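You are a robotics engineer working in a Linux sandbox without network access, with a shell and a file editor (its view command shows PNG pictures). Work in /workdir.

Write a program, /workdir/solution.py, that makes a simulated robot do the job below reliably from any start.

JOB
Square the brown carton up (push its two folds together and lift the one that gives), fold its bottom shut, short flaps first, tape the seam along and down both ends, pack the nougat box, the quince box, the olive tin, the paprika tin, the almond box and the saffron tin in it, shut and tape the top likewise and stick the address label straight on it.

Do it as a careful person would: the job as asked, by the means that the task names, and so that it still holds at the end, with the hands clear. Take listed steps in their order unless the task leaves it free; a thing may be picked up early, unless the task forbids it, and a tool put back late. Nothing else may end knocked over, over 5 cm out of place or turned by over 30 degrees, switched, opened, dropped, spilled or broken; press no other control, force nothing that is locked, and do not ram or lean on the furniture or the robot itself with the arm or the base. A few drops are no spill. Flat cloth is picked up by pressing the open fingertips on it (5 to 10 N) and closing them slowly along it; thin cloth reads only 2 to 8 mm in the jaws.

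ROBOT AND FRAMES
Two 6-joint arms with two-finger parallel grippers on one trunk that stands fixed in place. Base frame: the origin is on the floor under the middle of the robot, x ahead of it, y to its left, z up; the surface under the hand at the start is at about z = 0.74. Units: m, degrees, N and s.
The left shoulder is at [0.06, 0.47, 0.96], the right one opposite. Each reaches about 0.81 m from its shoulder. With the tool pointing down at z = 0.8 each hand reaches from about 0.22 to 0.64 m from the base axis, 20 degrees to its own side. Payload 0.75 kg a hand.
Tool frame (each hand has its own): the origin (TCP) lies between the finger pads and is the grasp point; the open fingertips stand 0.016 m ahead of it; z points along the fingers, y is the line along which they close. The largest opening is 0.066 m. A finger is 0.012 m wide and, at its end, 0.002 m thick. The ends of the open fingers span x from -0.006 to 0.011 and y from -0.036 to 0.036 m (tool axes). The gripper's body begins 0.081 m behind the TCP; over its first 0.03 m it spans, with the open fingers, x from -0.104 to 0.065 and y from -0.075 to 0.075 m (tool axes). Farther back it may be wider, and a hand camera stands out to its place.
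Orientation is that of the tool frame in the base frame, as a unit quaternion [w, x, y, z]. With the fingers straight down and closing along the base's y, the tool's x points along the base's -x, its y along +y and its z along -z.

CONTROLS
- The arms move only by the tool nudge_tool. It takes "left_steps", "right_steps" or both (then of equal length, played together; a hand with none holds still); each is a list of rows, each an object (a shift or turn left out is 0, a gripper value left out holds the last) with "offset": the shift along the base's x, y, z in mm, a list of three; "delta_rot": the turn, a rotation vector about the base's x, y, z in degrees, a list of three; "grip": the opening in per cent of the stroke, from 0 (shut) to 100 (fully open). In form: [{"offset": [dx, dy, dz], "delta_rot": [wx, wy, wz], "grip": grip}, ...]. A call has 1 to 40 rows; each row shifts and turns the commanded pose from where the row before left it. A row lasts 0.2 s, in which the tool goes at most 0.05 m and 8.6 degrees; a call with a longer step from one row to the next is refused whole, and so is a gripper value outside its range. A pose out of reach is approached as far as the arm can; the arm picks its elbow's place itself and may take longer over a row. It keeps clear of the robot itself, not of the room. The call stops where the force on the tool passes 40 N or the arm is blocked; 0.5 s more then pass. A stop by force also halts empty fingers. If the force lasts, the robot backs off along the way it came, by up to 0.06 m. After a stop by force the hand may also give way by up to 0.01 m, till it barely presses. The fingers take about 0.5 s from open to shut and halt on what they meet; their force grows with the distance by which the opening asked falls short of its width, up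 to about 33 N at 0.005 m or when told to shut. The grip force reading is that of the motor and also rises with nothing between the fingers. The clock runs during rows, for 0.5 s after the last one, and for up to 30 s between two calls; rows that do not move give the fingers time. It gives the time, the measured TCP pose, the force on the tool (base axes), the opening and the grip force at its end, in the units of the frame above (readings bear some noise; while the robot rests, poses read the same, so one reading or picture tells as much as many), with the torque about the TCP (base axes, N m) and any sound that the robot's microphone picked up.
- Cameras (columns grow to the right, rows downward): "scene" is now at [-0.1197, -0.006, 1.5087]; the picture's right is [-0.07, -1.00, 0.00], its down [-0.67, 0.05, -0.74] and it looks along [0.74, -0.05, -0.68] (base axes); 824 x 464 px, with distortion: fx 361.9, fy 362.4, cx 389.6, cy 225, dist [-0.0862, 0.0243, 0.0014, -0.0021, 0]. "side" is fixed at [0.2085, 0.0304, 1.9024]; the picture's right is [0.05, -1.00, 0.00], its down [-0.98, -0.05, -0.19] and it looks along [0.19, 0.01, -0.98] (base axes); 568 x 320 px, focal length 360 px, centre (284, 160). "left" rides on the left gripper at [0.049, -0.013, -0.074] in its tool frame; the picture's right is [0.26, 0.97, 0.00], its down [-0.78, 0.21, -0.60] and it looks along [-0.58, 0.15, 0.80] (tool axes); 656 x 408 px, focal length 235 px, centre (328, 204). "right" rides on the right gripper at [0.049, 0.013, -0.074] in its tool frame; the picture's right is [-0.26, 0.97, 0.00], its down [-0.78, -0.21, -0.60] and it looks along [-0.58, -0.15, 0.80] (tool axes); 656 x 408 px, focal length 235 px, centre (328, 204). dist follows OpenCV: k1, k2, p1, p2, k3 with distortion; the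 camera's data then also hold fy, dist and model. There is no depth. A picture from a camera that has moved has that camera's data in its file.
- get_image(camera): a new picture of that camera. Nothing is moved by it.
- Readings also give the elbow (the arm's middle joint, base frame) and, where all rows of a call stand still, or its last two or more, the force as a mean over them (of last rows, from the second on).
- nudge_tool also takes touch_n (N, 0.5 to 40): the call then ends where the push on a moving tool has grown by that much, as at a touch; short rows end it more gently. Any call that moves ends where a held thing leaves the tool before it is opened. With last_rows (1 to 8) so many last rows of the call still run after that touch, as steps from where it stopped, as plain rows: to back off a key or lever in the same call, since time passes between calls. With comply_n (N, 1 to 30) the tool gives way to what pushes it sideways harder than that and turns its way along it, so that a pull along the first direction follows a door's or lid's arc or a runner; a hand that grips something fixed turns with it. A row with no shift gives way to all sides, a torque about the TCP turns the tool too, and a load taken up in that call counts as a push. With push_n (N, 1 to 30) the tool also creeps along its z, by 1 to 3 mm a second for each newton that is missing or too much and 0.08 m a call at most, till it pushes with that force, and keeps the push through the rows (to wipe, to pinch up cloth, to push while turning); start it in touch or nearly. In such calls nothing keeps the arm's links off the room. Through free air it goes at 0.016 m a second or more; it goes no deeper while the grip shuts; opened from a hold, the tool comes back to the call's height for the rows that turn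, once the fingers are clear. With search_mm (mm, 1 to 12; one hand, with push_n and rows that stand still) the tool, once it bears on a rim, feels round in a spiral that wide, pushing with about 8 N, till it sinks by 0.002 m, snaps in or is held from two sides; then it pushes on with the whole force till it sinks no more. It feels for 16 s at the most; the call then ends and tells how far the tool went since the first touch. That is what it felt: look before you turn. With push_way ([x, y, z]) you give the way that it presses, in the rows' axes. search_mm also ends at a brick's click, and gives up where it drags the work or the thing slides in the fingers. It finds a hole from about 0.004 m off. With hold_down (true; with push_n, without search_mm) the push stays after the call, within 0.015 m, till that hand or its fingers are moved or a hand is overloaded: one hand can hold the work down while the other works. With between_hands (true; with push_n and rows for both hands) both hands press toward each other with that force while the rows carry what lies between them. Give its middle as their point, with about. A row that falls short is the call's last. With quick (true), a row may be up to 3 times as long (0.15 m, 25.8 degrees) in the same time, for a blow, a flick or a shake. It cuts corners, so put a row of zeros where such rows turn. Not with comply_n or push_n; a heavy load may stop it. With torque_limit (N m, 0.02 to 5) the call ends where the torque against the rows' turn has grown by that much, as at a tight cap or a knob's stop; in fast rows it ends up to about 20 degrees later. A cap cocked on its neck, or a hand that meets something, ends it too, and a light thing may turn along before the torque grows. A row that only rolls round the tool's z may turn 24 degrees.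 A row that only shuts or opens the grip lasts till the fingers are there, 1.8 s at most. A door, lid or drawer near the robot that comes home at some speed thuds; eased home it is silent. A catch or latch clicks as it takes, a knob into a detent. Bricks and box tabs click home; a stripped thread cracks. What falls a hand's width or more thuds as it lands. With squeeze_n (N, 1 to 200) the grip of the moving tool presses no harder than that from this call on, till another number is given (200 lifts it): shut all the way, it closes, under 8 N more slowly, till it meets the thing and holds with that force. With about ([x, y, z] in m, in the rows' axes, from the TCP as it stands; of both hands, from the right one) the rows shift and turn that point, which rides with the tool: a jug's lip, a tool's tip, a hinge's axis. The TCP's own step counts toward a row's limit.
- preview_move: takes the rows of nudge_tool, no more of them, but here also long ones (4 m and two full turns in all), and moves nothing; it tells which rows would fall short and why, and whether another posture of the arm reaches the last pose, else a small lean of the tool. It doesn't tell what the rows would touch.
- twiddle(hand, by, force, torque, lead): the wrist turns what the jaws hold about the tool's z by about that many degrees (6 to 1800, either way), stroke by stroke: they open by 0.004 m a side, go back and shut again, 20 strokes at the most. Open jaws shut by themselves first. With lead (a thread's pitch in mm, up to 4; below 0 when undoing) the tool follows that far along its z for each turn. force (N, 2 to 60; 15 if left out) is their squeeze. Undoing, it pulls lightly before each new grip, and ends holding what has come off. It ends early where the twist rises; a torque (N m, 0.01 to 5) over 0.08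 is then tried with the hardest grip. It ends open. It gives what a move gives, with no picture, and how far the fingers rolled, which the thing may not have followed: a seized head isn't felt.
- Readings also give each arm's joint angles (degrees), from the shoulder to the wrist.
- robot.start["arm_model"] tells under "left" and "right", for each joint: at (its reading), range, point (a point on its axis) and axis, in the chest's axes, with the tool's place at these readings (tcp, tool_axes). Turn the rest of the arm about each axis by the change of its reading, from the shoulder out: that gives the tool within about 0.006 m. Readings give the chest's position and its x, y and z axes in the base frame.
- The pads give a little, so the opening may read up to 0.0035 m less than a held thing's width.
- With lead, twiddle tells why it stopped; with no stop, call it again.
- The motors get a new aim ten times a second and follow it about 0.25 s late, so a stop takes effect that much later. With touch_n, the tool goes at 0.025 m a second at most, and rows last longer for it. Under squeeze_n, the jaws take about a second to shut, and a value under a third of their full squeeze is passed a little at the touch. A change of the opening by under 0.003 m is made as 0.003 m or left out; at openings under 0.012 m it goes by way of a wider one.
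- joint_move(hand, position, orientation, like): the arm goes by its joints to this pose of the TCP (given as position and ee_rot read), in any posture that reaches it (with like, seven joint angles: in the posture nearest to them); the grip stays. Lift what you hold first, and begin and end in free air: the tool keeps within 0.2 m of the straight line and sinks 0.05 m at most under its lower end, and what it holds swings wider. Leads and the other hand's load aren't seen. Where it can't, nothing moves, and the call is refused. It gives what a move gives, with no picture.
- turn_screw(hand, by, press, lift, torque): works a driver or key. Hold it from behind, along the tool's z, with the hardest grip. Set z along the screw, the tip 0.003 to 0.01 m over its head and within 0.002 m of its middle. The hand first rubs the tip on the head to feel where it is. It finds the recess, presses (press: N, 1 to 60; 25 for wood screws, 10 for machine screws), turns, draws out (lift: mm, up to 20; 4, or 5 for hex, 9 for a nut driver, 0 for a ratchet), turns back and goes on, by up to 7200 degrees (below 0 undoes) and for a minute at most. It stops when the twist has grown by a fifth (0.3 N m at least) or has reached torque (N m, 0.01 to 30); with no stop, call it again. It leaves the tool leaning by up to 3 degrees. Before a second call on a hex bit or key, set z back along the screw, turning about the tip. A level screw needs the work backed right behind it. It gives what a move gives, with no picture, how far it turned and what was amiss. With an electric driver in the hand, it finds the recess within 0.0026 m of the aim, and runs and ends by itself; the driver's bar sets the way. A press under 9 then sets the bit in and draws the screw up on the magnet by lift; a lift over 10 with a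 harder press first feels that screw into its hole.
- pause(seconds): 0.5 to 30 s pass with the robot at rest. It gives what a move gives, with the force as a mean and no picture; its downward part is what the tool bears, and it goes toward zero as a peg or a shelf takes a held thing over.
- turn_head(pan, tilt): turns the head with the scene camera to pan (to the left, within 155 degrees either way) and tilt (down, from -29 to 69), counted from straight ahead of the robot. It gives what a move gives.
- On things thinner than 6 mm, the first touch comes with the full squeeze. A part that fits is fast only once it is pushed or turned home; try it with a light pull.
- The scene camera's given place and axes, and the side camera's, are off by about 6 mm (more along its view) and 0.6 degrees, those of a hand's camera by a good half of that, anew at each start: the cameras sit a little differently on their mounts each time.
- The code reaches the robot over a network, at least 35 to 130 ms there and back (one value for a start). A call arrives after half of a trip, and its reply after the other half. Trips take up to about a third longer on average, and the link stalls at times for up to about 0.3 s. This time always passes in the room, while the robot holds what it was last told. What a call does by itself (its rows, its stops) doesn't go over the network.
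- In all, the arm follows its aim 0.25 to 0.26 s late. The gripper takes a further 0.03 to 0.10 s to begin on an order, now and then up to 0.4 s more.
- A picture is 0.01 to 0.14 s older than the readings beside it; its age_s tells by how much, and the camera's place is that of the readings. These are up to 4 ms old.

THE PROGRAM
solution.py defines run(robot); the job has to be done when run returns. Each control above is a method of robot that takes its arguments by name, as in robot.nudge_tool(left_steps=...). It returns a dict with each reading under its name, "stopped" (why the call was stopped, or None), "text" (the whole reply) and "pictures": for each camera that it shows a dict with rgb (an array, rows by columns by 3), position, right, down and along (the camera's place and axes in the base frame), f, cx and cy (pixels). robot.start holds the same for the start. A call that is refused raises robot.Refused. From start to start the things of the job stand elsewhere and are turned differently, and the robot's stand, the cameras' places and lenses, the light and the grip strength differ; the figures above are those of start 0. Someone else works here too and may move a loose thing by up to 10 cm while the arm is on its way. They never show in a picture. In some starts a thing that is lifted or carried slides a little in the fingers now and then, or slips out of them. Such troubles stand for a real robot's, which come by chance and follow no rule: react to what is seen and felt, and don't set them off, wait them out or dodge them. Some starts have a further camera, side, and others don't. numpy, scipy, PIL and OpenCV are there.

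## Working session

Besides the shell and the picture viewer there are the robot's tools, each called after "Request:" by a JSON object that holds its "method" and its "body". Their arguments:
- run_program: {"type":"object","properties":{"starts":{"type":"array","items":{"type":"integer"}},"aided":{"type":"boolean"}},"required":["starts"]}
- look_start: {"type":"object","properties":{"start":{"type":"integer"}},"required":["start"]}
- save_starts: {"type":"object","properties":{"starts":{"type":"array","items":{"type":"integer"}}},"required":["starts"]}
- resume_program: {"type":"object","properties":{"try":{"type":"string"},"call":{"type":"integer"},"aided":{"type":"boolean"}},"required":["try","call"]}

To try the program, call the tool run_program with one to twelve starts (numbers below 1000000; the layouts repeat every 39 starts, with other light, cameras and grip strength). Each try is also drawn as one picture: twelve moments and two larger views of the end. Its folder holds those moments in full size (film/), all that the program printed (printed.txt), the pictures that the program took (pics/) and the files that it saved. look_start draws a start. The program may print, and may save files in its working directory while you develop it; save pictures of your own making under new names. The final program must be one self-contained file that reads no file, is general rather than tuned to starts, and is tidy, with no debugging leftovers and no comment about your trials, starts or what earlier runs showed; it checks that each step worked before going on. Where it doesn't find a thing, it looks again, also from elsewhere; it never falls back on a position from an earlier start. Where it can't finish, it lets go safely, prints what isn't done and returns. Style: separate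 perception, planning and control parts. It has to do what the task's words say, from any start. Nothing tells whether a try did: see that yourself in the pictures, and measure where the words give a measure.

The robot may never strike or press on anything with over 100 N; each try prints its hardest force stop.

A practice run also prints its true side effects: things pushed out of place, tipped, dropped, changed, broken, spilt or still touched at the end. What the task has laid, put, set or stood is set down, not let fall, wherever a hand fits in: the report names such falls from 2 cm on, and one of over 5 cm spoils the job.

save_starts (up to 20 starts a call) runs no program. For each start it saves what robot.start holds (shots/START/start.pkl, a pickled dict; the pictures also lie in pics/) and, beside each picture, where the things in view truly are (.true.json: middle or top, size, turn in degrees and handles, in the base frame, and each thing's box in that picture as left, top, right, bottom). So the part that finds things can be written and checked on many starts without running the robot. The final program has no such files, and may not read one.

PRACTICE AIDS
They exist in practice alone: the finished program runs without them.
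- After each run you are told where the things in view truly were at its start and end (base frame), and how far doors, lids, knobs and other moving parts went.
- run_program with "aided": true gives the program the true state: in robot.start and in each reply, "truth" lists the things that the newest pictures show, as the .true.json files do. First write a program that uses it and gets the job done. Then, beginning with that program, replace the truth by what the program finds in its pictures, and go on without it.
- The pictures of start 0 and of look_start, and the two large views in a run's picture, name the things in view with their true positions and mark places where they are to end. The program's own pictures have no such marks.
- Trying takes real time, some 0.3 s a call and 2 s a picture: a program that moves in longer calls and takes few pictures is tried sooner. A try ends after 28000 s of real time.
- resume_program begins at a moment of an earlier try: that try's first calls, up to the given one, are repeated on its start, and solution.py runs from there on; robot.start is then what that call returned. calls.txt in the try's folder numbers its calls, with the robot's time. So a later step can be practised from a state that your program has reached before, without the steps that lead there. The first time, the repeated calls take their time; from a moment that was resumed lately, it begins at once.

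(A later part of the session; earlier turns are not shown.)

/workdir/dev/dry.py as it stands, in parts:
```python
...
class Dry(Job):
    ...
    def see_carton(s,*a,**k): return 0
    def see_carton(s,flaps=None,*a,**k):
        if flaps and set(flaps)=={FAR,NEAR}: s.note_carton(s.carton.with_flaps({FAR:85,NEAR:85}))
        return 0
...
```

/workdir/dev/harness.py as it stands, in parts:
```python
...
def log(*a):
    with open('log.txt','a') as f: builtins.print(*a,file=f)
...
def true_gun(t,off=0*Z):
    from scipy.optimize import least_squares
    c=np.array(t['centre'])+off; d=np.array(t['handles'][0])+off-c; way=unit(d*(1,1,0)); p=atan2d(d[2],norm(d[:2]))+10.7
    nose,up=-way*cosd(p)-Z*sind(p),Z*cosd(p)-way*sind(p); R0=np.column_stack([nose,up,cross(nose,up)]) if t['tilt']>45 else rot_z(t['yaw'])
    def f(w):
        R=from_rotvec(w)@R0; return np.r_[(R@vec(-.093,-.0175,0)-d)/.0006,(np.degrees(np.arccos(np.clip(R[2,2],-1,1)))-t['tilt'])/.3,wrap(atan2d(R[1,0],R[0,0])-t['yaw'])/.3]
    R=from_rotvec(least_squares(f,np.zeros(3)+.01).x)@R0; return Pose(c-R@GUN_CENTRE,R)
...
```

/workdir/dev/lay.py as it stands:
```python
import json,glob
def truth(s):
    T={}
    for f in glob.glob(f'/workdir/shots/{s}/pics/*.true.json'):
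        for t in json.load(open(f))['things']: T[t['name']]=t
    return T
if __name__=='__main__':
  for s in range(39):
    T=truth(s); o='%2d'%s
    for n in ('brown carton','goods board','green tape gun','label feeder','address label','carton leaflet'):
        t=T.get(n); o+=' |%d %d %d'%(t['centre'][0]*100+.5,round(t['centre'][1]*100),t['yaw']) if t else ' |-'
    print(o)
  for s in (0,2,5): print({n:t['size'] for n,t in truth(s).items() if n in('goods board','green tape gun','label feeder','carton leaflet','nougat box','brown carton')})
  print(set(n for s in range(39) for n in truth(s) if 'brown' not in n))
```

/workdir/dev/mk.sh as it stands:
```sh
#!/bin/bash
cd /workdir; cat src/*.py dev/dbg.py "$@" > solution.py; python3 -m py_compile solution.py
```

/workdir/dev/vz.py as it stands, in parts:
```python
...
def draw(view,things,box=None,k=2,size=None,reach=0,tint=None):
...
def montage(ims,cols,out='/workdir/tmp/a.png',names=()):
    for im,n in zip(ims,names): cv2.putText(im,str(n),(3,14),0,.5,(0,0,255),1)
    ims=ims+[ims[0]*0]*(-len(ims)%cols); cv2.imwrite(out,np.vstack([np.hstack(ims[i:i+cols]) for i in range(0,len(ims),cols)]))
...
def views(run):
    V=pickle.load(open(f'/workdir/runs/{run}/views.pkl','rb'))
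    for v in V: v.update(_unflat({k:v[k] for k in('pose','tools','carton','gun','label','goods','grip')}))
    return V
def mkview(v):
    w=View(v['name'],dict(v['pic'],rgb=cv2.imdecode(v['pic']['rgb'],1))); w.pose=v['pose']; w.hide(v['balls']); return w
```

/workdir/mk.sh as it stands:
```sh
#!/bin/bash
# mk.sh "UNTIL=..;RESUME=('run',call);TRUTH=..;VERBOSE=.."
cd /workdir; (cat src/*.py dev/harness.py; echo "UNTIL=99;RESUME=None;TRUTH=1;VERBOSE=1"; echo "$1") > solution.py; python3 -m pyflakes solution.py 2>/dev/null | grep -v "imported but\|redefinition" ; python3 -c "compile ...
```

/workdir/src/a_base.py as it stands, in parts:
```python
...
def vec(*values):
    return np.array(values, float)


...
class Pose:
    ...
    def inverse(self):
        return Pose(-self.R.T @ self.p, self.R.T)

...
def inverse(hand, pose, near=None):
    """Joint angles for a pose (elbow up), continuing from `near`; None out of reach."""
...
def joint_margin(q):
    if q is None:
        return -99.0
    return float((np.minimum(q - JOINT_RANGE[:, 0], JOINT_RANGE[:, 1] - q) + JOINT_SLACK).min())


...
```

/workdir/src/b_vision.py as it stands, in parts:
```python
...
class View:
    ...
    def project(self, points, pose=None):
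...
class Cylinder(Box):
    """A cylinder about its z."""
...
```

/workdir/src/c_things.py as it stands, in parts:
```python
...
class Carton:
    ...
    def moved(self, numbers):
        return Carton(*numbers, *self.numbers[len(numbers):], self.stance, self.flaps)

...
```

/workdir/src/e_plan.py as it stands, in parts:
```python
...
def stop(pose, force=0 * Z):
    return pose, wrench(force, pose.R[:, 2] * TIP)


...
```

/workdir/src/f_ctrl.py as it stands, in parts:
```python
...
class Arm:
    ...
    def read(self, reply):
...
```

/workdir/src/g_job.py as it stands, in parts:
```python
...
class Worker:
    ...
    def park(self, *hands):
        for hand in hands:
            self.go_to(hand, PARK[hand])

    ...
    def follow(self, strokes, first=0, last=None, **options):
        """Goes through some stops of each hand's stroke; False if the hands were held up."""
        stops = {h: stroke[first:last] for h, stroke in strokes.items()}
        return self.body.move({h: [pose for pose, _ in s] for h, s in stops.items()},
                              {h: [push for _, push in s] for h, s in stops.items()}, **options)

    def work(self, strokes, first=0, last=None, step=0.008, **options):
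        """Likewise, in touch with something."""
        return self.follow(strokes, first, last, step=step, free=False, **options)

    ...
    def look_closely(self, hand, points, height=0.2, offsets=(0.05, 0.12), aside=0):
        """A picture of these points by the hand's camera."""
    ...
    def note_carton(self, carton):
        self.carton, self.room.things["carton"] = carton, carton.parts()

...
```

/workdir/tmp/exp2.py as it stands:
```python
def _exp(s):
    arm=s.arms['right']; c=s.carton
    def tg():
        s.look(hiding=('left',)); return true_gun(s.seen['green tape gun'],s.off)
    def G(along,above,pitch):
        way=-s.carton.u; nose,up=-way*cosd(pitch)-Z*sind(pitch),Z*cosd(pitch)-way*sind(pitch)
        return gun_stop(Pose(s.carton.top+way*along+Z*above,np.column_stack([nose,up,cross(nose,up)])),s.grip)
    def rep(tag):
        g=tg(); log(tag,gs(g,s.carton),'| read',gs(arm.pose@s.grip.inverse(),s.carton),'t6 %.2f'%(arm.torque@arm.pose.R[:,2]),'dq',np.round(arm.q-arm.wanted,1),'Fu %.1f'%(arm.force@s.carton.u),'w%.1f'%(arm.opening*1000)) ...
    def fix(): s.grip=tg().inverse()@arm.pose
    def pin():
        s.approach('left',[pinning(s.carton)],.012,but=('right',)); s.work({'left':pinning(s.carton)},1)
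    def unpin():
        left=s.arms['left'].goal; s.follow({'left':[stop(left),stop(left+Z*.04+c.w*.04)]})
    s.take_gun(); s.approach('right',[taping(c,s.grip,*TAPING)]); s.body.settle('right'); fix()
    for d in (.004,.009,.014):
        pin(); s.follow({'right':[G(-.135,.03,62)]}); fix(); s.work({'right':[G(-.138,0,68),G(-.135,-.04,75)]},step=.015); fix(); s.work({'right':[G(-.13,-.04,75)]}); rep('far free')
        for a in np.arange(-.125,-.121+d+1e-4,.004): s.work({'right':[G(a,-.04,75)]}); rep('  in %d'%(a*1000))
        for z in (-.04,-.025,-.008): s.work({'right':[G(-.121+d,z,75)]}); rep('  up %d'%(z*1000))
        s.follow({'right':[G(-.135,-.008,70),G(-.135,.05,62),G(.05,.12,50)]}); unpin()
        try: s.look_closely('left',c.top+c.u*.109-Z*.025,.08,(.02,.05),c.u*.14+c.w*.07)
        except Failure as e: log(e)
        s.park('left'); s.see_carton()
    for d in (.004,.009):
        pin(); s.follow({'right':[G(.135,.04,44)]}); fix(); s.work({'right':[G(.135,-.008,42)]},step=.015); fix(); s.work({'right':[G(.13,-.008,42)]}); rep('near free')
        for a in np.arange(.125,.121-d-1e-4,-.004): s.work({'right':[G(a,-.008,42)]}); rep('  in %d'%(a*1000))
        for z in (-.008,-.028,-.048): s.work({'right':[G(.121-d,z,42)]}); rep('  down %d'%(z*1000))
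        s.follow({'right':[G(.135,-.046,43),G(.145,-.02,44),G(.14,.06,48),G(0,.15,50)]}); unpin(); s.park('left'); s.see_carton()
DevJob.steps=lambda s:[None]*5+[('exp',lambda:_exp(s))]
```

Request:
{"method": "resume_program", "body": {"try": "077_start3", "call": 182, "aided": true}}

```text
start 3: the program ran to its end; ended at 566 s after 153 calls; force stops 0; side effects: pc gun is still touched; picture: runs/078_start3/film.png
truly, at the start (base frame, m): brown carton middle [0.348, -0.019, 0.742], turned -118.0 degrees; nougat box middle [0.568, 0.365, 0.762], turned -76.0 degrees; brown carton inside top [0.311, 0.001, 0.813], turned -118.0 degrees; quince box middle [0.478, 0.396, 0.767], turned -76.0 degrees; olive tin middle [0.503, 0.295, 0.765], turned -76.0 degrees; paprika tin middle [0.398, 0.386, 0.77], turned -76.0 degrees; almond box middle [0.425, 0.276, 0.768], turned -76.0 degrees; saffron tin middle [0.35, 0.316, 0.762], turned -76.0 degrees; address label middle [0.33, -0.521, 0.815], turned -75.0 degrees; goods board middle [0.471, 0.341, 0.745], turned -76.0 degrees; brown carton left wall middle [0.364, 0.012, 0.748], turned to 2.0 degrees (shut 90.0, open 0.0); brown carton left top flap middle [0.435, -0.026, 0.748], turned to 0.0 degrees (shut 90.0, open 0.0); brown carton front top flap middle [0.421, -0.059, 0.742], turned to 0.0 degrees (shut 90.0, open 0.0); brown carton back wall middle [0.281, -0.142, 0.751], turned to 178.0 degrees (shut 90.0, open 0.0); brown carton left bottom flap middle [0.294, 0.05, 0.748], turned to 0.0 degrees (shut 90.0, open 0.0); brown carton front bottom flap middle [0.274, 0.021, 0.742], turned to 0.0 degrees (shut 90.0, open 0.0)
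truly, at the end (base frame, m): brown carton middle [0.316, 0.008, 0.859], turned -147.0 degrees; nougat box middle [0.568, 0.365, 0.762], turned -76.0 degrees; brown carton inside top [0.355, -0.052, 0.901], turned -147.0 degrees; quince box middle [0.478, 0.396, 0.767], turned -76.0 degrees; olive tin middle [0.503, 0.295, 0.765], turned -76.0 degrees; paprika tin middle [0.398, 0.386, 0.77], turned -76.0 degrees; almond box middle [0.425, 0.276, 0.768], turned -76.0 degrees; saffron tin middle [0.35, 0.316, 0.762], turned -76.0 degrees; address label middle [0.33, -0.521, 0.815], turned -75.0 degrees; green tape gun middle [0.306, -0.091, 1.201], turned 26.0 degrees; brown carton right bottom flap middle [0.293, -0.093, 0.903], turned to 90.0 degrees (shut 90.0, open 0.0); brown carton back bottom flap middle [0.37, -0.085, 0.907], turned to 90.1 degrees (shut 90.0, open 0.0); brown carton front bottom flap middle [0.335, -0.022, 0.907], turned to 90.3 degrees (shut 90.0, open 0.0); brown carton left bottom flap middle [0.412, -0.014, 0.903], turned to 90.0 degrees (shut 90.0, open 0.0); brown carton right wall middle [0.263, -0.111, 0.859], turned to 87.7 degrees (shut 90.0, open 0.0); goods board middle [0.471, 0.341, 0.745], turned -76.0 degrees
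truly, parts that move: brown carton left wall turns from 90 (shut) to 0 (open) degrees: 2 at the start, 2 to 89.4 on the way, 87.7 at the end; brown carton left top flap turns from 90 (shut) to 0 (open) degrees: 0 at the start, 0 to 0 on the way, -0 at the end; brown carton front top flap turns from 90 (shut) to 0 (open) degrees: 0 at the start, 0 to 1.5 on the way, 0.9 at the end; brown carton back wall turns from 90 (shut) to 0 (open) degrees: 178 at the start, 90.6 to 178 on the way, 92.3 at the end; brown carton left bottom flap turns from 90 (shut) to 0 (open) degrees: 0 at the start, 0 to 141.1 on the way, 90 at the end; brown carton front bottom flap turns from 90 (shut) to 0 (open) degrees: 0 at the start, -0.6 to 90.4 on the way, 90.3 at the end; brown carton right bottom flap turns from 90 (shut) to 0 (open) degrees: 0 at the start, 0 to 140.2 on the way, 90 at the end; brown carton right wall turns from 90 (shut) to 0 (open) degrees: 89.1 at the start, 87.7 to 89.4 on the way, 87.7 at the end
```

```bash
cd /workdir && export PYTHONPATH=dev:$PYTHONPATH OMP_NUM_THREADS=1; cat runs/078_start3/log.txt | cut -c1-200; cat > tmp/v1.py <<'E'
from vz import *
V=views('078_start3'); ims=[]; N=[]
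for v in V:
    if v['name']=='left': w=mkview(v); c=v['carton']; uv=w.project(c.top+c.u*.109-Z*.03); ims.append(draw(w,[],np.r_[uv-110,uv+110],size=(360,360))); N.append(v['n'])
for v in [v for v in V if v['by'][0]=='see_carton'][-3:]:
    w=mkview(v); c=v['carton']; uv=w.project(c.top-c.u*.109-Z*.03); ims.append(draw(w,[],np.r_[uv-40,uv+40],size=(360,360))); N.append(v['n'])
montage(ims,3,names=N)
E
python3 tmp/v1.py
```

```text
== exp call 182 t368
far free al -130 sd -2 up -39 p 75 roll 0 yaw -0 | read al -129 sd -2 up -39 p 75 roll 0 yaw 0 t6 0.16 dq [-0.2 -0.4  0.5 -0.1  0.  -0.1] Fu 9.8 w21.7
  in -125 al -123 sd 1 up -40 p 75 roll -0 yaw 1 | read al -123 sd -1 up -39 p 75 roll 0 yaw 0 t6 0.17 dq [ 0.  -0.5  0.8 -0.1 -0.2 -0.1] Fu 9.2 w21.7
  in -121 al -118 sd 0 up -40 p 75 roll 0 yaw -1 | read al -119 sd -1 up -40 p 75 roll 0 yaw 0 t6 0.17 dq [-0.  -0.7  1.2 -0.  -0.4 -0.4] Fu 8.9 w21.7
  in -117 al -119 sd 0 up -40 p 75 roll -0 yaw 0 | read al -118 sd 0 up -40 p 75 roll 0 yaw 0 t6 0.02 dq [ 0.  -0.4  0.9 -0.  -0.6 -0.5] Fu 9.8 w21.7
  up -40 al -119 sd 0 up -40 p 75 roll -0 yaw 0 | read al -118 sd -1 up -39 p 75 roll 0 yaw 0 t6 -0.02 dq [-0.  -0.6  1.  -0.  -0.7 -0.5] Fu 9.1 w21.7
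  up -25 al -118 sd 0 up -24 p 75 roll 0 yaw 1 | read al -118 sd -2 up -23 p 74 roll 1 yaw -0 t6 -0.09 dq [ 0.  -0.6  0.7 -0.4 -0.3 -0.6] Fu -6.7 w21.7
  up -8 al -120 sd -1 up -7 p 74 roll 0 yaw 1 | read al -118 sd -2 up -7 p 74 roll 0 yaw -0 t6 -0.09 dq [ 0.  -0.5  0.6 -0.4 -0.3 -0.5] Fu -6.0 w21.7
  _exp 227 on [354, -66] y32 c87.7 [90, 90, 90, 90] d [1, -1] -0.3 0.3
far free al -137 sd -4 up -34 p 74 roll 1 yaw -2 | read al -133 sd -3 up -36 p 74 roll 0 yaw 0 t6 0.17 dq [-0.1 -0.1 -0.5 -0.4 -0.   0.1] Fu 5.2 w21.7
  in -125 al -126 sd -1 up -41 p 75 roll 0 yaw -0 | read al -126 sd -1 up -41 p 75 roll -0 yaw 0 t6 0.17 dq [-0.1 -0.1  0.3  0.  -0.4 -0. ] Fu 9.1 w21.7
  in -121 al -121 sd -2 up -40 p 75 roll -0 yaw 0 | read al -122 sd -1 up -41 p 75 roll -0 yaw 1 t6 0.16 dq [-0.1 -0.1  0.4  0.1 -0.4  0.1] Fu 9.0 w21.7
  in -117 al -118 sd -1 up -39 p 75 roll 0 yaw -1 | read al -118 sd 0 up -39 p 75 roll -0 yaw 0 t6 0.16 dq [-0.2 -0.   0.2  0.4 -0.2 -0.2] Fu 7.4 w21.7
  in -112 al -118 sd -2 up -38 p 74 roll -0 yaw -0 | read al -118 sd -1 up -39 p 74 roll -0 yaw 0 t6 -0.10 dq [-0.2 -0.   0.1  0.3 -0.5 -0.7] Fu 10.9 w21.7
  up -40 al -118 sd -2 up -38 p 74 roll 0 yaw -1 | read al -117 sd -1 up -39 p 74 roll -0 yaw 0 t6 -0.10 dq [-0.2  0.  -0.   0.2 -0.6 -0.6] Fu 10.4 w21.7
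  up -25 al -119 sd -5 up -27 p 74 roll 1 yaw -2 | read al -117 sd -4 up -28 p 74 roll 0 yaw 0 t6 -0.24 dq [-0.2 -0.2  0.9 -0.1 -0.9 -1.3] Fu -2.8 w21.7
  up -8 al -121 sd -5 up -6 p 73 roll 1 yaw -2 | read al -116 sd -3 up -7 p 74 roll 0 yaw 0 t6 -0.22 dq [-0.2 -0.6  1.  -0.1 -0.8 -1.3] Fu -5.3 w21.7
  _exp 255 on [353, -65] y31 c87.7 [90, 90, 90, 90] d [1, -1] -0.3 0.2
far free al -129 sd -4 up -40 p 75 roll 1 yaw -2 | read al -129 sd -1 up -41 p 75 roll 0 yaw 0 t6 0.16 dq [-0.  -0.2  0.5 -0.2 -0.2 -0.1] Fu 10.0 w21.7
  in -125 al -126 sd -2 up -40 p 75 roll 0 yaw -0 | read al -124 sd -1 up -40 p 75 roll 0 yaw 0 t6 0.18 dq [-0.1 -0.6  1.1  0.  -0.4 -0.5] Fu 8.6 w21.7
  in -121 al -122 sd -3 up -40 p 75 roll 0 yaw -0 | read al -121 sd -2 up -41 p 75 roll 0 yaw 0 t6 0.16 dq [-0.1 -0.5  1.  -0.1 -0.6 -0.3] Fu 9.1 w21.7
  in -117 al -119 sd -2 up -39 p 74 roll -0 yaw -1 | read al -118 sd -1 up -40 p 75 roll -0 yaw 0 t6 0.03 dq [-0.2 -0.5  1.2  0.4 -0.6 -0.9] Fu 9.2 w21.7
  in -112 al -118 sd -3 up -38 p 74 roll -0 yaw 0 | read al -118 sd -2 up -39 p 74 roll -0 yaw 0 t6 -0.24 dq [-0.2 -0.5  1.   0.4 -1.  -1.3] Fu 10.2 w21.7
  in -108 al -119 sd -3 up -37 p 73 roll 0 yaw -0 | read al -116 sd -2 up -38 p 74 roll -0 yaw 1 t6 -0.30 dq [-0.2 -0.4  0.7  0.2 -1.2 -1.1] Fu 12.1 w21.9
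  up -40 al -117 sd -3 up -37 p 73 roll 0 yaw -0 | read al -114 sd -2 up -38 p 74 roll -0 yaw 0 t6 -0.46 dq [-0.3 -0.4  0.6  0.3 -1.  -1.5] Fu 11.7 w21.9
  up -25 al -118 sd -4 up -22 p 72 roll 0 yaw 1 | read al -113 sd -4 up -23 p 74 roll 0 yaw 0 t6 -0.36 dq [-0.3 -0.4  0.5 -0.1 -0.7 -1.2] Fu -1.1 w21.9
  up -8 al -118 sd -4 up -4 p 72 roll 0 yaw 1 | read al -114 sd -3 up -6 p 74 roll 0 yaw 0 t6 -0.41 dq [-0.3 -0.4  0.4  0.  -0.7 -1.3] Fu -4.0 w21.9
  _exp 285 on [353, -64] y31 c87.7 [90, 90, 90, 90] d [1, -1] -0.3 0.4
near free al 129 sd 2 up -6 p 42 roll -1 yaw 1 | read al 130 sd 2 up -6 p 42 roll -0 yaw -0 t6 0.22 dq [ 0.2 -0.2 -0.   0.5  0.  -0.2] Fu -2.9 w21.7
  in 125 al 124 sd -1 up -6 p 42 roll -0 yaw 0 | read al 125 sd 1 up -7 p 42 roll -0 yaw 0 t6 0.29 dq [-0.2 -0.1  0.1  0.5  0.1 -0.5] Fu -3.0 w21.7
  in 121 al 124 sd 1 up -8 p 43 roll -1 yaw 1 | read al 123 sd 3 up -7 p 42 roll -1 yaw -0 t6 0.39 dq [ 0.1 -0.4  0.1  0.3  0.3  0.2] Fu -3.7 w21.9
  in 117 al 122 sd 0 up -7 p 43 roll -0 yaw 1 | read al 121 sd 6 up -5 p 42 roll -1 yaw -1 t6 0.44 dq [ 0.4 -0.4  0.1  0.6  0.4  0.1] Fu -7.0 w21.9
  down -8 al 122 sd 0 up -7 p 43 roll -0 yaw 1 | read al 120 sd 6 up -5 p 42 roll -1 yaw -1 t6 0.53 dq [ 0.4 -0.3  0.   0.6  0.5  0.1] Fu -6.1 w21.7
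  down -28 al 124 sd 2 up -8 p 41 roll -0 yaw 3 | read al 118 sd 18 up -7 p 40 roll -2 yaw -2 t6 0.14 dq [ 1.2 -1.8 -0.6  1.5  1.3 -0.7] Fu -13.4 w21.9
  down -48 al 119 sd 0 up -8 p 37 roll 2 yaw 4 | read al 117 sd 29 up -11 p 38 roll -3 yaw -4 t6 -0.29 dq [ 2.2 -2.9 -1.3  1.5  2.  -1. ] Fu -20.3 w21.9
  _exp 309 on [355, -60] y32 c87.7 [90, 90, 90, 90] d [1, -1] -0.3 0.4
near free al 132 sd -1 up -7 p 42 roll 0 yaw 0 | read al 131 sd -1 up -7 p 42 roll 0 yaw 0 t6 0.25 dq [ 0.1 -0.6  0.2 -0.3 -0.2  0.4] Fu -2.4 w21.7
  in 125 al 126 sd 0 up -6 p 42 roll 0 yaw 0 | read al 126 sd -1 up -7 p 42 roll 0 yaw 0 t6 0.27 dq [ 0.2 -0.5  0.1 -0.5 -0.2  0.5] Fu -2.7 w21.7
  in 121 al 125 sd 1 up -8 p 42 roll -0 yaw -0 | read al 123 sd 0 up -8 p 42 roll 0 yaw -0 t6 0.38 dq [ 0.  -0.5  0.1 -0.5  0.2  0.6] Fu -5.4 w21.7
  in 117 al 124 sd 2 up -8 p 43 roll -0 yaw 0 | read al 122 sd 4 up -7 p 42 roll -0 yaw -1 t6 0.56 dq [ 0.6 -0.6  0.  -0.4  0.3  1. ] Fu -6.2 w22.1
  in 112 al 124 sd 1 up -8 p 44 roll 0 yaw 2 | read al 120 sd 8 up -7 p 43 roll -1 yaw -1 t6 0.60 dq [ 0.9 -0.5 -0.  -0.2  0.6  1.2] Fu -7.4 w22.1
  down -8 al 124 sd 1 up -8 p 44 roll 0 yaw 2 | read al 119 sd 9 up -6 p 42 roll -1 yaw -1 t6 0.59 dq [ 0.9 -0.5  0.   0.2  0.7  0.8] Fu -8.8 w22.2
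  down -28 al 122 sd 1 up -9 p 41 roll 0 yaw 4 | read al 116 sd 19 up -8 p 40 roll -2 yaw -2 t6 0.16 dq [ 1.6 -2.  -0.5  1.3  1.1  0. ] Fu -12.7 w22.2
  down -48 al 115 sd 0 up -9 p 37 roll 2 yaw 5 | read al 113 sd 29 up -14 p 38 roll -3 yaw -4 t6 -0.25 dq [ 2.4 -2.7 -1.1  1.3  2.  -0.8] Fu -18.6 w21.9
  _exp 335 on [362, -54] y33 c87.7 [90, 90, 90, 90] d [1, -1] -0.3 0.4
== end call 335 t565
cpu 5
```

View /workdir/tmp/a.png

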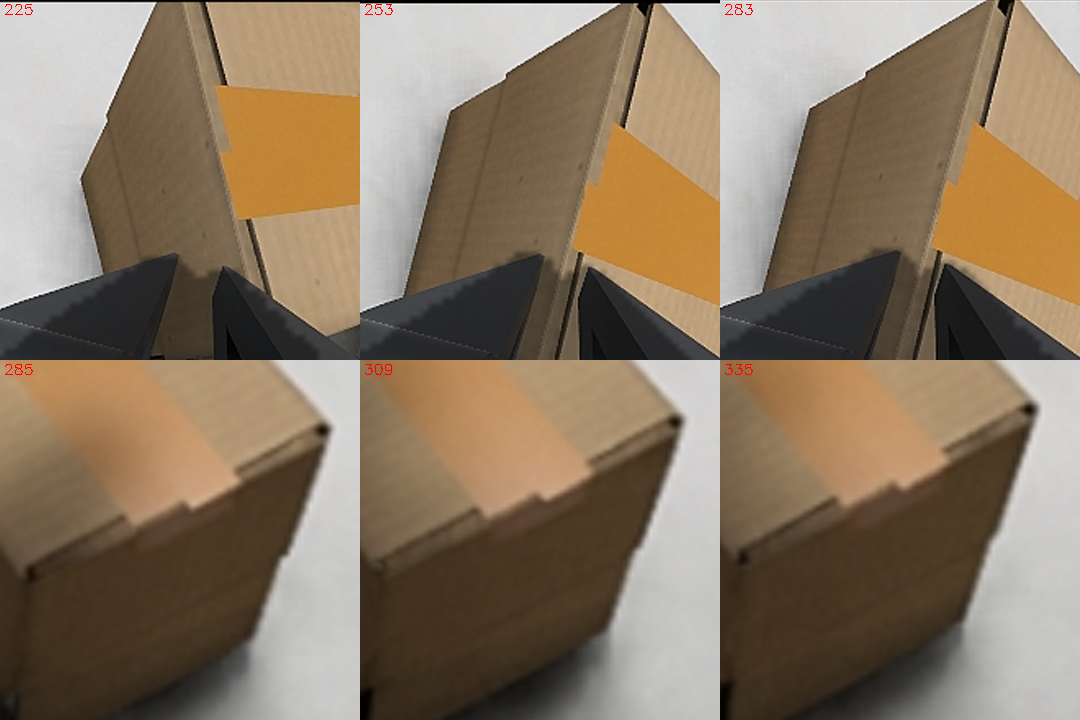

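```bash
cd /workdir && grep -n "def " tmp/steps.py | cut -c1-140; awk '/^def tape_seam|^def tape\(/,/^def [a-su-z]/' tmp/steps.py | cut -c1-240 | head -50; ls runs/058_start17; tail -30 runs/058_start17/printed.txt | cut -c1-200
```

```text
2:def corner_at(point,R): return Pose(point-R@vec(-.006,0,TIP),R)
3:def diamond(B,u,th,sl,lead,tl,tr,inset=0.):
8:def shape(th):
10:def squeeze_path(B,u,ths,leads,inset=0.):
13:def pop_open(b,C,u):
25:def stand_path(K,th,mid,yaw,gam=30,sx=1,bend=20,at=.02):
27:    def rel(a):
36:def touch(point,n,R):
39:def box(K,th=90):
42:def flap_path(hinge,inw,angs,rs,tilts,camin=True):
49:def within_reach(hand,point,z,span=.575):
56:def fold_path(hand,hinge,inw,angs,tilt=(35,12),side=0,r=.052,tq=.3,x=None,a0=0):
64:def pair(L,R): return dict(left=L[0],right=R[0],push={'left':L[1],'right':R[1]})
65:def solve(hand,poses,flipped=False):
74:def choose(b,hand,options,flips=(False,)):
78:def rolled(P,a=180): return [Pose(p.p,p.R@rot_z(a)) for p in P]
80:def seam(b):
82:def hold_pose(top,t,left,s=.06,off=0.,skew=30,lean=40):
85:def take_gun(b):
89:def gun_move(b,stops,t,**k):
96:def yaw_to(b,mid,uyaw,zgrip=.105):
103:def long_flaps(b):
105:    def paths(A,tq=.3): return pair(*[fold_path(h,m+Z*.049+s*w*.0715,-s*w,A,(45,35),0,.052,tq,x=s*w) for h,s in (('left',1),('right',-1)
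109:def hand_over(b):
118:def tape_far(b):
123:def pin(b):
127:def roll_path(m,w,m2,start=186,up=.002):
134:def put_gun(b):
139:def turn_over(b,m2):
152:def upright(b):
154:def splay(b,long,A):
156:    def paths(A,tq=tq): return pair(*[fold_path(h,m+Z*hz+out[h]*half,out[h],A,(tilt,tilt),0,.052,tq,x=w if long else -out[h]) for h in H
164:def pack(b,name,m,u,w,squeeze=10):
177:def short_top(b):
179:    def paths(A,tq=.15): return pair(fold_path('left',m+Z*.045+u*.1065,-u,A,(4,2),0,.03,tq,x=u),fold_path('right',m+Z*.045-u*.1065,u,A,(
184:def long_top(b):
186:    def paths(A,tq=.3): return pair(*[fold_path(h,m+Z*.049+out[h]*.0715,-out[h],A,(45,35),0,.052,tq,x=out[h],a0=-73) for h in HANDS])
190:def tape_near(b):
195:def fold2(hinge,inw,stops,R,k,rest=0):
205:def short_top(b):
208:    def paths(S,k=.0028): return pair(*[fold2(m+Z*.045+out[h]*.1065,-out[h],S,R[h],k) for h in HANDS])
214:def long_top(b):
217:    def paths(A,k=.0058): return pair(*[fold2(m+Z*.049+out[h]*.0715,-out[h],[(a,.052) for a in A],R[h],k,-73) for h in HANDS])
224:def pin(b,skew=25):
228:def tape_near(b):
233:def lsay(b,*cams):
235:def label_pick(b,c,yaw,pitch=35):
242:def label_stick(b,s,pitch=25):
253:def tape_far(b):
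260:def tape_near(b):
calls.txt
film
film.png
log.txt
pics
printed.txt
solution.py
state.pkl
```

```bash
cd /workdir && sed -n '76,79p;89,95p;118,122p;190,194p;228,232p;253,266p' tmp/steps.py | cut -c1-330; tail -22 runs/058_start17/log.txt | cut -c1-220; ls runs/058_start17/pics | tail -8; tail -12 runs/058_start17/solution.py | cut -c1-250
```

```text
    if not R: raise Failure('no way')
    s,i,q,mg=max(R,key=lambda r:r[0]); print('choose',hand,i,q.round(),round(mg)); return options[i],q
def rolled(P,a=180): return [Pose(p.p,p.R@rot_z(a)) for p in P]
GR0=Pose(vec(-.178,.0355,-.004),rot_y(-42)@DOWN); GR=GR0-X*.005
def gun_move(b,stops,t,**k):
    """stops: (roller's centre, force it exerts, phi)"""
    G=[gunpose(p,phi,t) for p,f,phi in stops]; P=[g@GR for g in G]
    F=[wrench(Z*2.8,g@vec(-.12,.052,0)-p.p)+wrench(s[1],g.p-p.p) for g,p,s in zip(G,P,stops)]
    ok=b.go(right=P,push={'right':F},**{'step':.008,'free':False,**k}); a=b.right; r=(a.pose@GR.inverse()).p
    print('t%d roller'%b.reply['time_s'],mm(r),'sh',mm(G[-1].p-r),'F',a.force.round().astype(int).tolist(),'M',(a.torque*100).round().astype(int).tolist(),'w%.1f'%(a.opening*1000),'Lsh',mm(b.left.shortfall),b.reply.get('sound') or ''); return ok

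def tape_far(b):
    top,t,left=seam(b); p=top-t*.135-Z*.045; wall=top-t*(.108+.012)-Z*.045
    jgo(b,'right',gunpose(p+Z*.095,60,t)@GR,free=False)
    gun_move(b,[(wall-t*.015+Z*.095,0*t,60),(wall-t*.015,0*t,60)],t,step=.02,free=True); b.settle('right')
    gun_move(b,[(wall,0*t,60),(wall,t*3,60),(wall+Z*.04,t*3,60)]+[(top-t*.108+(-t*cosd(a)+Z*sind(a))*.012,(t*cosd(a)*2-Z*sind(a)*4),60) for a in (0,30,60,90)]+[(top-t*.04+Z*.012,-Z*4,56)],t)
def tape_near(b):
    top,t,left=seam(b)
    gun_move(b,[(top+t*.03+Z*.012,-Z*4+t*2,48),(top+t*.108+Z*.012,-Z*4+t*2,40),(top+t*.123+Z*.012,t*2,39),(top+t*.125,t*1-Z*2,38),(top+t*.123-Z*.015,-Z*2,38),(top+t*.12-Z*.02,-Z*2-t*3,38),(top+t*.12-Z*.055,-Z*2-t*3,38)],t); gsay(b,GR,'scene')
    gun_move(b,[(top+t*.135-Z*.05,0*t,42),(top+t*.145-Z*.02,0*t,44),(top+t*.14+Z*.06,0*t,48)],t,step=.015)

def tape_near(b):
    top,t,left=seam(b)
    for S in ([(top+t*.03+Z*.012,-Z*4+t*2,48)],[(top+t*.108+Z*.012,-Z*4+t*2,40)],[(top+t*.123+Z*.012,t*2,39),(top+t*.125,t*1-Z*2,38),(top+t*.123-Z*.015,-Z*2,38)],[(top+t*.12-Z*.02,-Z*2-t*3,38),(top+t*.12-Z*.055,-Z*2-t*3,38)]):
        gun_move(b,S,t); b.pic('side','scene')
    gun_move(b,[(top+t*.135-Z*.05,0*t,42),(top+t*.145-Z*.02,0*t,44),(top+t*.14+Z*.06,0*t,48)],t,step=.015)
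def tape_far(b):
    top,t,left=seam(b); p=top-t*.135-Z*.045; wall=top-t*(.108+.012)-Z*.045
    jgo(b,'right',gunpose(p+Z*.095,60,t)@GR,free=False)
    gun_move(b,[(wall-t*.015+Z*.095,0*t,60),(wall-t*.015,0*t,60)],t,step=.02,free=True); b.settle('right'); gsay(b,GR,'scene','right')
    gun_move(b,[(wall,0*t,60),(wall,t*PW,60),(wall+Z*.04,t*PW,60)],t)
    gun_move(b,[(top-t*.108+(-t*cosd(a)+Z*sind(a))*.012,(t*cosd(a)*PW-Z*sind(a)*PT),60) for a in (0,30,60,90)],t)
    gun_move(b,[(top-t*.04+Z*.012,-Z*PT,56)],t); gsay(b,GR,'scene','right')
def tape_near(b):
    top,t,left=seam(b)
    for S in ([(top+t*.03+Z*.012,-Z*PT+t*2,48)],[(top+t*.1+Z*.012,-Z*PT+t*2,40)],[(top+t*.108+(t*sind(a)+Z*cosd(a))*.012,-t*sind(a)*PW-Z*cosd(a)*PT*.7+(t*cosd(a)-Z*sind(a))*2,38) for a in (0,30,60,90)],[(top+t*.12-Z*.055,-Z*2-t*PW,38)]):
        gun_move(b,S,t); b.pic('side','scene')
    gun_move(b,[(top+t*.135-Z*.05,0*t,42),(top+t*.145-Z*.02,0*t,44),(top+t*.14+Z*.06,0*t,48)],t,step=.015)
   K mid [372, -16, 858] u -151 v [-0.0, -0.0, -1.0] th 87.2 bb:90 fb:90 lb:90 rb:90 err 1 7
t319 roller [252, -82, 854] sh [2, 1, 0] F [2, 3, -4] M [-7, 26, 8] w21.8 Lsh [-2, -1, 2] 
   gun ([187, -122, 975], 25.0, 89, [[111, -158, 1018]], [831, 1118]) expect [182, -118, 981] [108, -158, 1025] M [-7. 26.  8.] []
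[ 69.4 -24.2 152.  127.2  17.1 -17.9]
t320 roller [238, -89, 852] sh [2, 1, 2] F [1, 2, -5] M [-8, 25, 5] w21.8 Lsh [-2, -1, 2] 
   gun ([179, -127, 976], 25.0, 90, [[104, -163, 1022]], [830, 1122]) expect [173, -124, 982] [101, -162, 1030] M [-8. 25.  5.] []
[ 70.9 -26.7 152.3 121.1  14.6  -8.7]
t322 roller [234, -88, 892] sh [2, -2, -3] F [-2, 2, -4] M [-7, 22, -6] w21.8 Lsh [-2, -1, 2] 
   gun ([179, -125, 1019], 26.0, 90, [[105, -161, 1068]], [871, 1167]) expect [173, -122, 1024] [102, -161, 1074] M [-7. 22. -6.] []
[ 70.1 -32.1 145.8  72.4  14.   42.1]
t324 roller [239, -88, 952] sh [2, 0, -3] F [-1, -1, -6] M [-4, 19, -4] w21.8 Lsh [-2, -1, 2] 
   gun ([189, -119, 1083], 26.0, 90, [[118, -154, 1135]], [931, 1234]) expect [184, -118, 1087] [115, -155, 1141] M [-4. 19. -4.] []
[ 66.2 -33.7 132.6  40.   27.2  77. ]
   K mid [372, -16, 858] u -151 v [-0.0, -0.0, -1.0] th 87.2 bb:90 fb:90 lb:90 rb:90 err 1 7
263_right.json
263_right.png
264_side.json
264_side.png
265_side.json
265_side.png
266_scene.json
266_scene.png
    jgo(b,'right',gunpose(p+Z*.095,60,t)@GR,free=False)
    gun_move(b,[(wall-t*.015+Z*.095,0*t,60),(wall-t*.015,0*t,60)],t,step=.02,free=True); b.settle('right')
    gun_move(b,[(wall,0*t,60),(wall,t*3,60),(wall+Z*.04,t*3,60)]+[(top-t*.108+(-t*cosd(a)+Z*sind(a))*.012,(t*cosd(a)*2-Z*sind(a)*4),60) for a in (0,30,60,90)]+[(top-t*.04+Z*.012,-Z*4,56)],t)
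def pin(b):
    top,t,left=seam(b); H=hold_pose(top,t,left,.04,.053,-15,45)
    b.go(left=[b.left.goal,b.left.goal+Z*.015+left*.03,H+Z*.012],push={'left':0*Z}); top,t,left=seam(b); H=hold_pose(top,t,left,.04,.053,-15,45)
    b.go(left=[H+Z*.004,H,H],push={'left':[0*Z,-Z*3,wrench(-Z*15,H.R[:,2]*TIP)]},free=False,say=True)
def run(robot):
    b=Dev(robot); top,t,left=seam(b)
    for d,z,phi in ((.135,-.055,38),(.15,-.055,40),(.155,-.02,42),(.15,.04,45)):
        gun_move(b,[(top+t*d+Z*z,0*t,phi)],t); gsay(b,GR,'scene'); print(b.right.q)
    b.pic('right','side'); seam(b)
```

```bash
cd /workdir && for r in 055 056 057 058 059; do ls -d runs/${r}_*; grep -h "roller" runs/${r}_*/log.txt | cut -c1-130 | head -12; done; python3 - <<'E'
import cv2,numpy as np,glob
ims=[]
im=cv2.imread('/workdir/runs/058_start17/pics/266_scene.png'); ims.append(cv2.resize(im[120:300,310:490],(540,540),interpolation=cv2.INTER_CUBIC))
im=cv2.imread('/workdir/runs/058_start17/pics/263_right.png'); ims.append(cv2.resize(im,(868,540),interpolation=cv2.INTER_CUBIC))
cv2.imwrite('/workdir/tmp/a.png',np.hstack(ims))
E
```

```text
runs/055_start17
t304 roller [499, 54, 865] sh [-3, 1, -1] F [7, 7, -2] M [1, -3, -4] w21.6 Lsh [-2, 2, -7] 
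t311 roller [435, 21, 915] sh [-19, -18, 6] F [-1, 0, 0] M [-4, -4, -4] w0.0 Lsh [2, 4, -7] 
runs/056_start17
runs/057_start17
t294 roller [493, 56, 861] sh [-1, 1, 3] F [6, 5, -4] M [-18, 24, 1] w21.8 Lsh [2, 1, 2] 
t301 roller [418, 7, 925] sh [-5, -2, -5] F [9, 10, 3] M [-10, 16, -7] w21.8 Lsh [3, 2, 2] 
t314 roller [254, -78, 903] sh [7, 2, 6] F [0, -1, -3] M [-17, 39, 2] w21.8 Lsh [-1, -1, 2] 
t316 roller [253, -73, 886] sh [13, -1, 4] F [-7, -4, 1] M [-56, 77, -37] w22.1 Lsh [-1, -1, 2] 
t317 roller [258, -75, 853] sh [8, 1, 2] F [-7, -4, 1] M [-52, 93, -25] w21.8 Lsh [-2, -2, 2] 
runs/058_start17
t319 roller [252, -82, 854] sh [2, 1, 0] F [2, 3, -4] M [-7, 26, 8] w21.8 Lsh [-2, -1, 2] 
t320 roller [238, -89, 852] sh [2, 1, 2] F [1, 2, -5] M [-8, 25, 5] w21.8 Lsh [-2, -1, 2] 
t322 roller [234, -88, 892] sh [2, -2, -3] F [-2, 2, -4] M [-7, 22, -6] w21.8 Lsh [-2, -1, 2] 
t324 roller [239, -88, 952] sh [2, 0, -3] F [-1, -1, -6] M [-4, 19, -4] w21.8 Lsh [-2, -1, 2] 
runs/059_start17grep: runs/056_*/log.txt: No such file or directory
```

View /workdir/tmp/a.png

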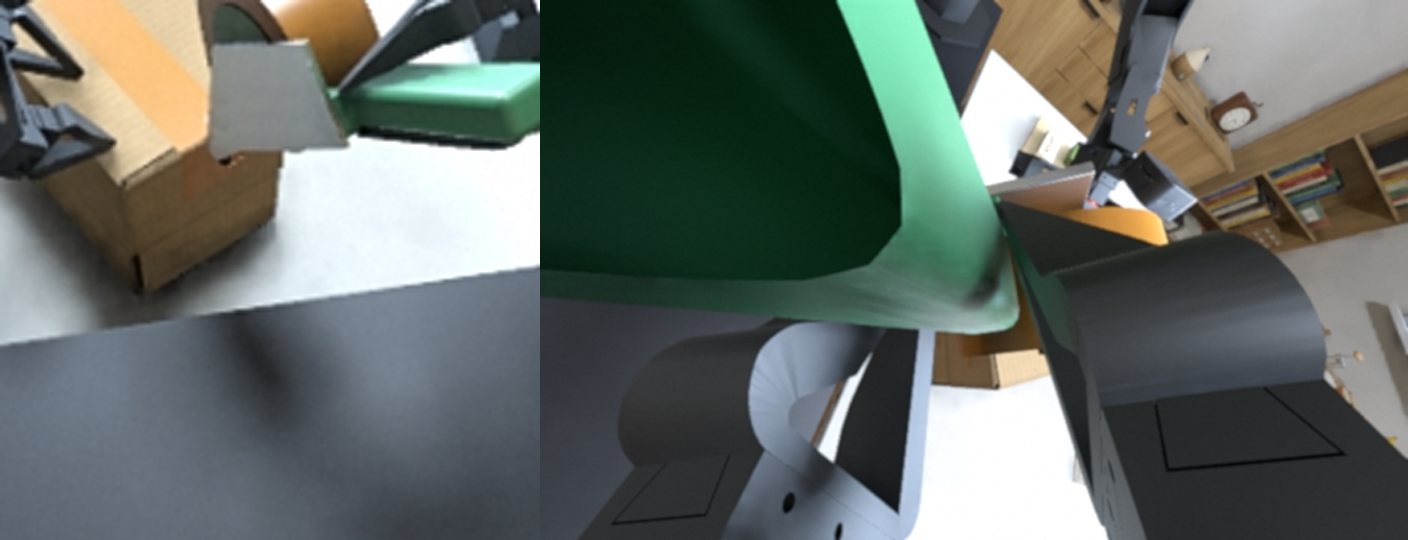

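```bash
cd /workdir && export PYTHONPATH=dev:$PYTHONPATH OMP_NUM_THREADS=1; cat > tmp/v1.py <<'E'
from vz import *
ims=[]; N=[]
for run in ('077_start3','076_start17','073_start3'):
  for v in views(run):
    t=v['T'].get('green tape gun')
    if v['name']=='right' and t and t['tilt']<5 and v['by'][0]=='look_closely':
        w=mkview(v); g=true_gun(t,v['off']); uv=w.project(g@vec(-.035,.025,0)); ims.append(draw(w,[[Cylinder(g,.012,.025)]],np.r_[uv-65,uv+65],size=(420,420))); N.append(v['n'])
ims=ims[:3]; N=N[:3]
V=views('078_start3')
for v in V:
    if v['n'] in range(296,304) and v['name']=='scene':
        w=mkview(v); g=true_gun(v['T']['green tape gun'],v['off']); uv=w.project(g.p); ims.append(draw(w,[],np.r_[uv-60,uv+60],size=(420,420))); N.append(v['n'])
montage(ims[:3]+ims[-3:],3,names=N[:3]+N[-3:])
E
python3 tmp/v1.py
```

```text
(no output)
```

View /workdir/tmp/a.png

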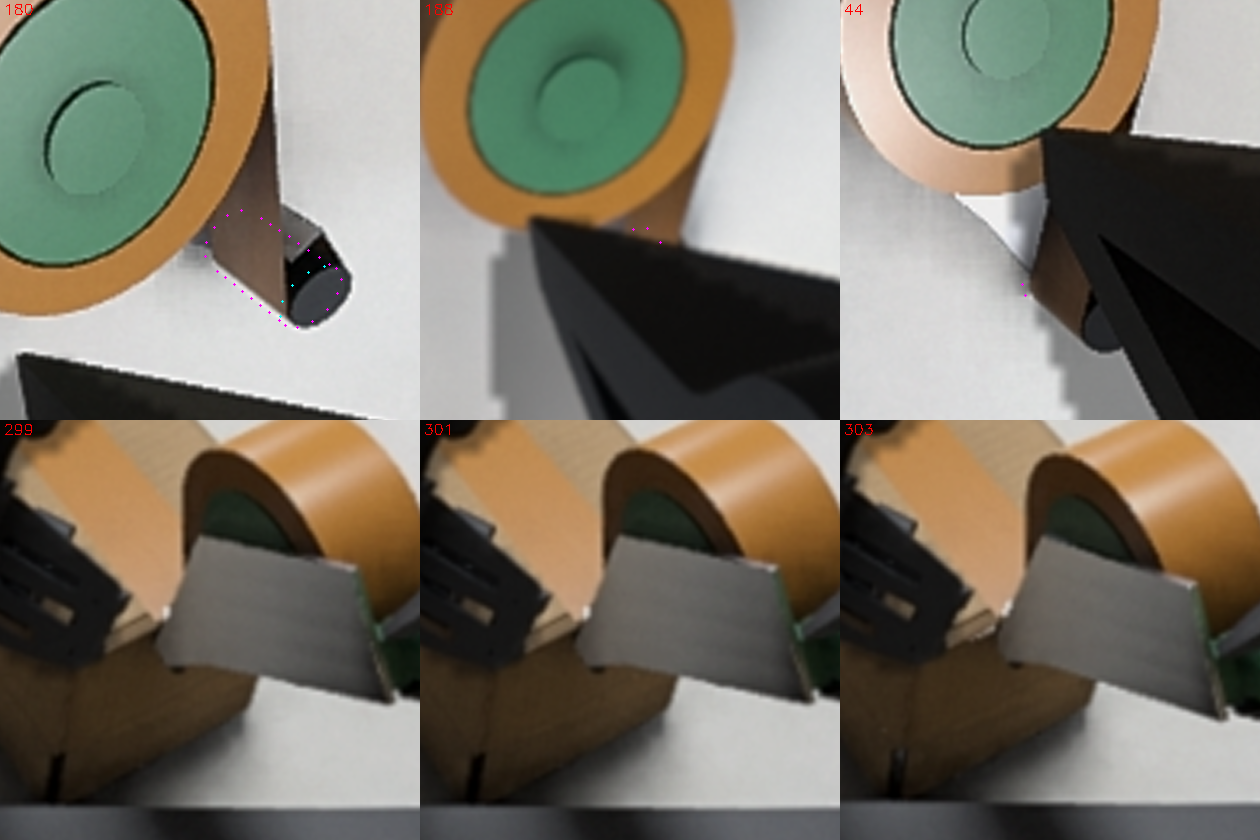

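```bash
cd /workdir && python3 - <<'E'
s=open('tmp/exp2.py').read()
i=s.index("    for d in (.004,.009,.014)"); j=s.index("DevJob.steps")
s=s[:i]+'''    def far(pitch,depth,stops):
        pin(); s.follow({'right':[G(-.135,.03,62)]}); fix(); s.work({'right':[G(-.138,0,68),G(-.135,-depth,pitch)]},step=.015); fix(); s.work({'right':[G(-.125,-depth,pitch)]}); rep('far free')
        for a,z in stops: s.work({'right':[G(a,z,pitch)]}); rep('  to %d %d'%(a*1000,z*1000))
        s.follow({'right':[G(-.135 if z<0 else a,z,pitch),G(-.135,.05,62),G(.05,.12,50)]}); unpin(); c=s.carton
        try: s.look_closely('left',c.top+c.u*.109-Z*.025,.08,(.02,.05),c.u*.14+c.w*.07)
        except Failure as e: log(e)
        s.park('left'); s.see_carton()
    far(75,.022,[(-.108,-.022),(-.108,-.006),(-.106,.003),(-.098,.006),(-.07,.007)])
    far(80,.042,[(-.105,-.042),(-.092,-.042),(-.092,-.034)])
    pin(); L=s.arms['left'].goal; s.work({'left':[stop(L+vec(-.03,-.055,0),-Z*15+vec(-2,-4,0))]}); unpin(); s.park('left'); s.note_carton(s.carton.moved(s.carton.numbers[:3]+(-.02,-.04,0))); s.see_carton(radius=.06)
    for pitch in (96,92,88,84):
        if joint_margin(inverse('right',G(-.135,-.045,pitch)[0]))>8: break
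    log('pitch',pitch); far(pitch,.045,[(-.106,-.045),(-.106,-.028),(-.106,-.012)])
    pin(); L=s.arms['left'].goal; s.work({'left':[stop(L-vec(-.04,-.06,0),-Z*15-vec(-2,-4,0))]}); unpin(); s.park('left'); s.note_carton(s.carton.moved(s.carton.numbers[:3]-(-.02,-.04,0))); s.see_carton(radius=.06)
    for d,z0,z1 in ((.005,-.02,-.03),(.013,-.03,-.06)):
        pin(); s.follow({'right':[G(.137,.04,40)]}); fix(); s.work({'right':[G(.137,z0,36)]},step=.015); fix(); s.work({'right':[G(.13,z0,36)]}); rep('near free')
        for z in (z0,z1): s.work({'right':[G(.124-d,z,36)]}); rep('  down %d'%(z*1000))
        s.follow({'right':[G(.137,z1,38),G(.145,-.02,40),G(.14,.06,48),G(0,.15,50)]}); unpin(); s.park('left'); s.see_carton()
'''+s[j:]
open('tmp/exp2.py','w').write(s)
E
./mk.sh "RESUME=('077_start3',182)
$(cat tmp/exp2.py)"
```

```text
(no output)
```

Request:
{"method": "resume_program", "body": {"try": "077_start3", "call": 182, "aided": true}}

```text
start 3: the program ran to its end; ended at 436 s after 47 calls; force stops 0; side effects: pc gun is still touched; parcel front bottom is still touched; picture: runs/079_start3/film.png
truly, at the start (base frame, m): brown carton middle [0.348, -0.019, 0.742], turned -118.0 degrees; nougat box middle [0.568, 0.365, 0.762], turned -76.0 degrees; brown carton inside top [0.311, 0.001, 0.813], turned -118.0 degrees; quince box middle [0.478, 0.396, 0.767], turned -76.0 degrees; olive tin middle [0.503, 0.295, 0.765], turned -76.0 degrees; paprika tin middle [0.398, 0.386, 0.77], turned -76.0 degrees; almond box middle [0.425, 0.276, 0.768], turned -76.0 degrees; saffron tin middle [0.35, 0.316, 0.762], turned -76.0 degrees; address label middle [0.33, -0.521, 0.815], turned -75.0 degrees; goods board middle [0.471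, 0.341, 0.745], turned -76.0 degrees; brown carton left wall middle [0.364, 0.012, 0.748], turned to 2.0 degrees (shut 90.0, open 0.0); brown carton left top flap middle [0.435, -0.026, 0.748], turned to 0.0 degrees (shut 90.0, open 0.0); brown carton front top flap middle [0.421, -0.059, 0.742], turned to 0.0 degrees (shut 90.0, open 0.0); brown carton back wall middle [0.281, -0.142, 0.751], turned to 178.0 degrees (shut 90.0, open 0.0); brown carton left bottom flap middle [0.294, 0.05, 0.748], turned to 0.0 degrees (shut 90.0, open 0.0); brown carton front bottom flap middle [0.274, 0.021, 0.742], turned to 0.0 degrees (shut 90.0, open 0.0)
truly, at the end (base frame, m): brown carton middle [0.31, -0.005, 0.859], turned -148.0 degrees; nougat box middle [0.568, 0.365, 0.762], turned -76.0 degrees; brown carton inside top [0.348, -0.066, 0.901], turned -148.0 degrees; quince box middle [0.478, 0.396, 0.767], turned -76.0 degrees; olive tin middle [0.503, 0.295, 0.765], turned -76.0 degrees; paprika tin middle [0.398, 0.386, 0.77], turned -76.0 degrees; almond box middle [0.425, 0.276, 0.768], turned -76.0 degrees; saffron tin middle [0.35, 0.316, 0.762], turned -76.0 degrees; address label middle [0.33, -0.521, 0.815], turned -75.0 degrees; brown carton front bottom flap middle [0.329, -0.035, 0.907], turned to 90.3 degrees (shut 90.0, open 0.0); brown carton right bottom flap middle [0.286, -0.106, 0.903], turned to 90.0 degrees (shut 90.0, open 0.0); green tape gun middle [0.447, -0.008, 1.084], turned 31.0 degrees; brown carton back bottom flap middle [0.362, -0.1, 0.907], turned to 90.3 degrees (shut 90.0, open 0.0); brown carton right wall middle [0.255, -0.124, 0.859], turned to 87.7 degrees (shut 90.0, open 0.0); brown carton left bottom flap middle [0.406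, -0.029, 0.903], turned to 90.0 degrees (shut 90.0, open 0.0); brown carton back wall middle [0.381, -0.13, 0.859], turned to 92.3 degrees (shut 90.0, open 0.0)
truly, parts that move: brown carton left wall turns from 90 (shut) to 0 (open) degrees: 2 at the start, 2 to 87.7 on the way, 87.7 at the end; brown carton left top flap turns from 90 (shut) to 0 (open) degrees: 0 at the start, 0 to 0 on the way, -0 at the end; brown carton front top flap turns from 90 (shut) to 0 (open) degrees: 0 at the start, 0 to 0.8 on the way, 0.8 at the end; brown carton back wall turns from 90 (shut) to 0 (open) degrees: 178 at the start, 92.3 to 178 on the way, 92.3 at the end; brown carton left bottom flap turns from 90 (shut) to 0 (open) degrees: 0 at the start, 0 to 90 on the way, 90 at the end; brown carton front bottom flap turns from 90 (shut) to 0 (open) degrees: 0 at the start, 0 to 90.3 on the way, 90.3 at the end; brown carton right bottom flap turns from 90 (shut) to 0 (open) degrees: 90 at the start, 90 to 90 on the way, 90 at the end; brown carton back bottom flap turns from 90 (shut) to 0 (open) degrees: 90.3 at the start, 90.3 to 90.3 on the way, 90.3 at the end
```

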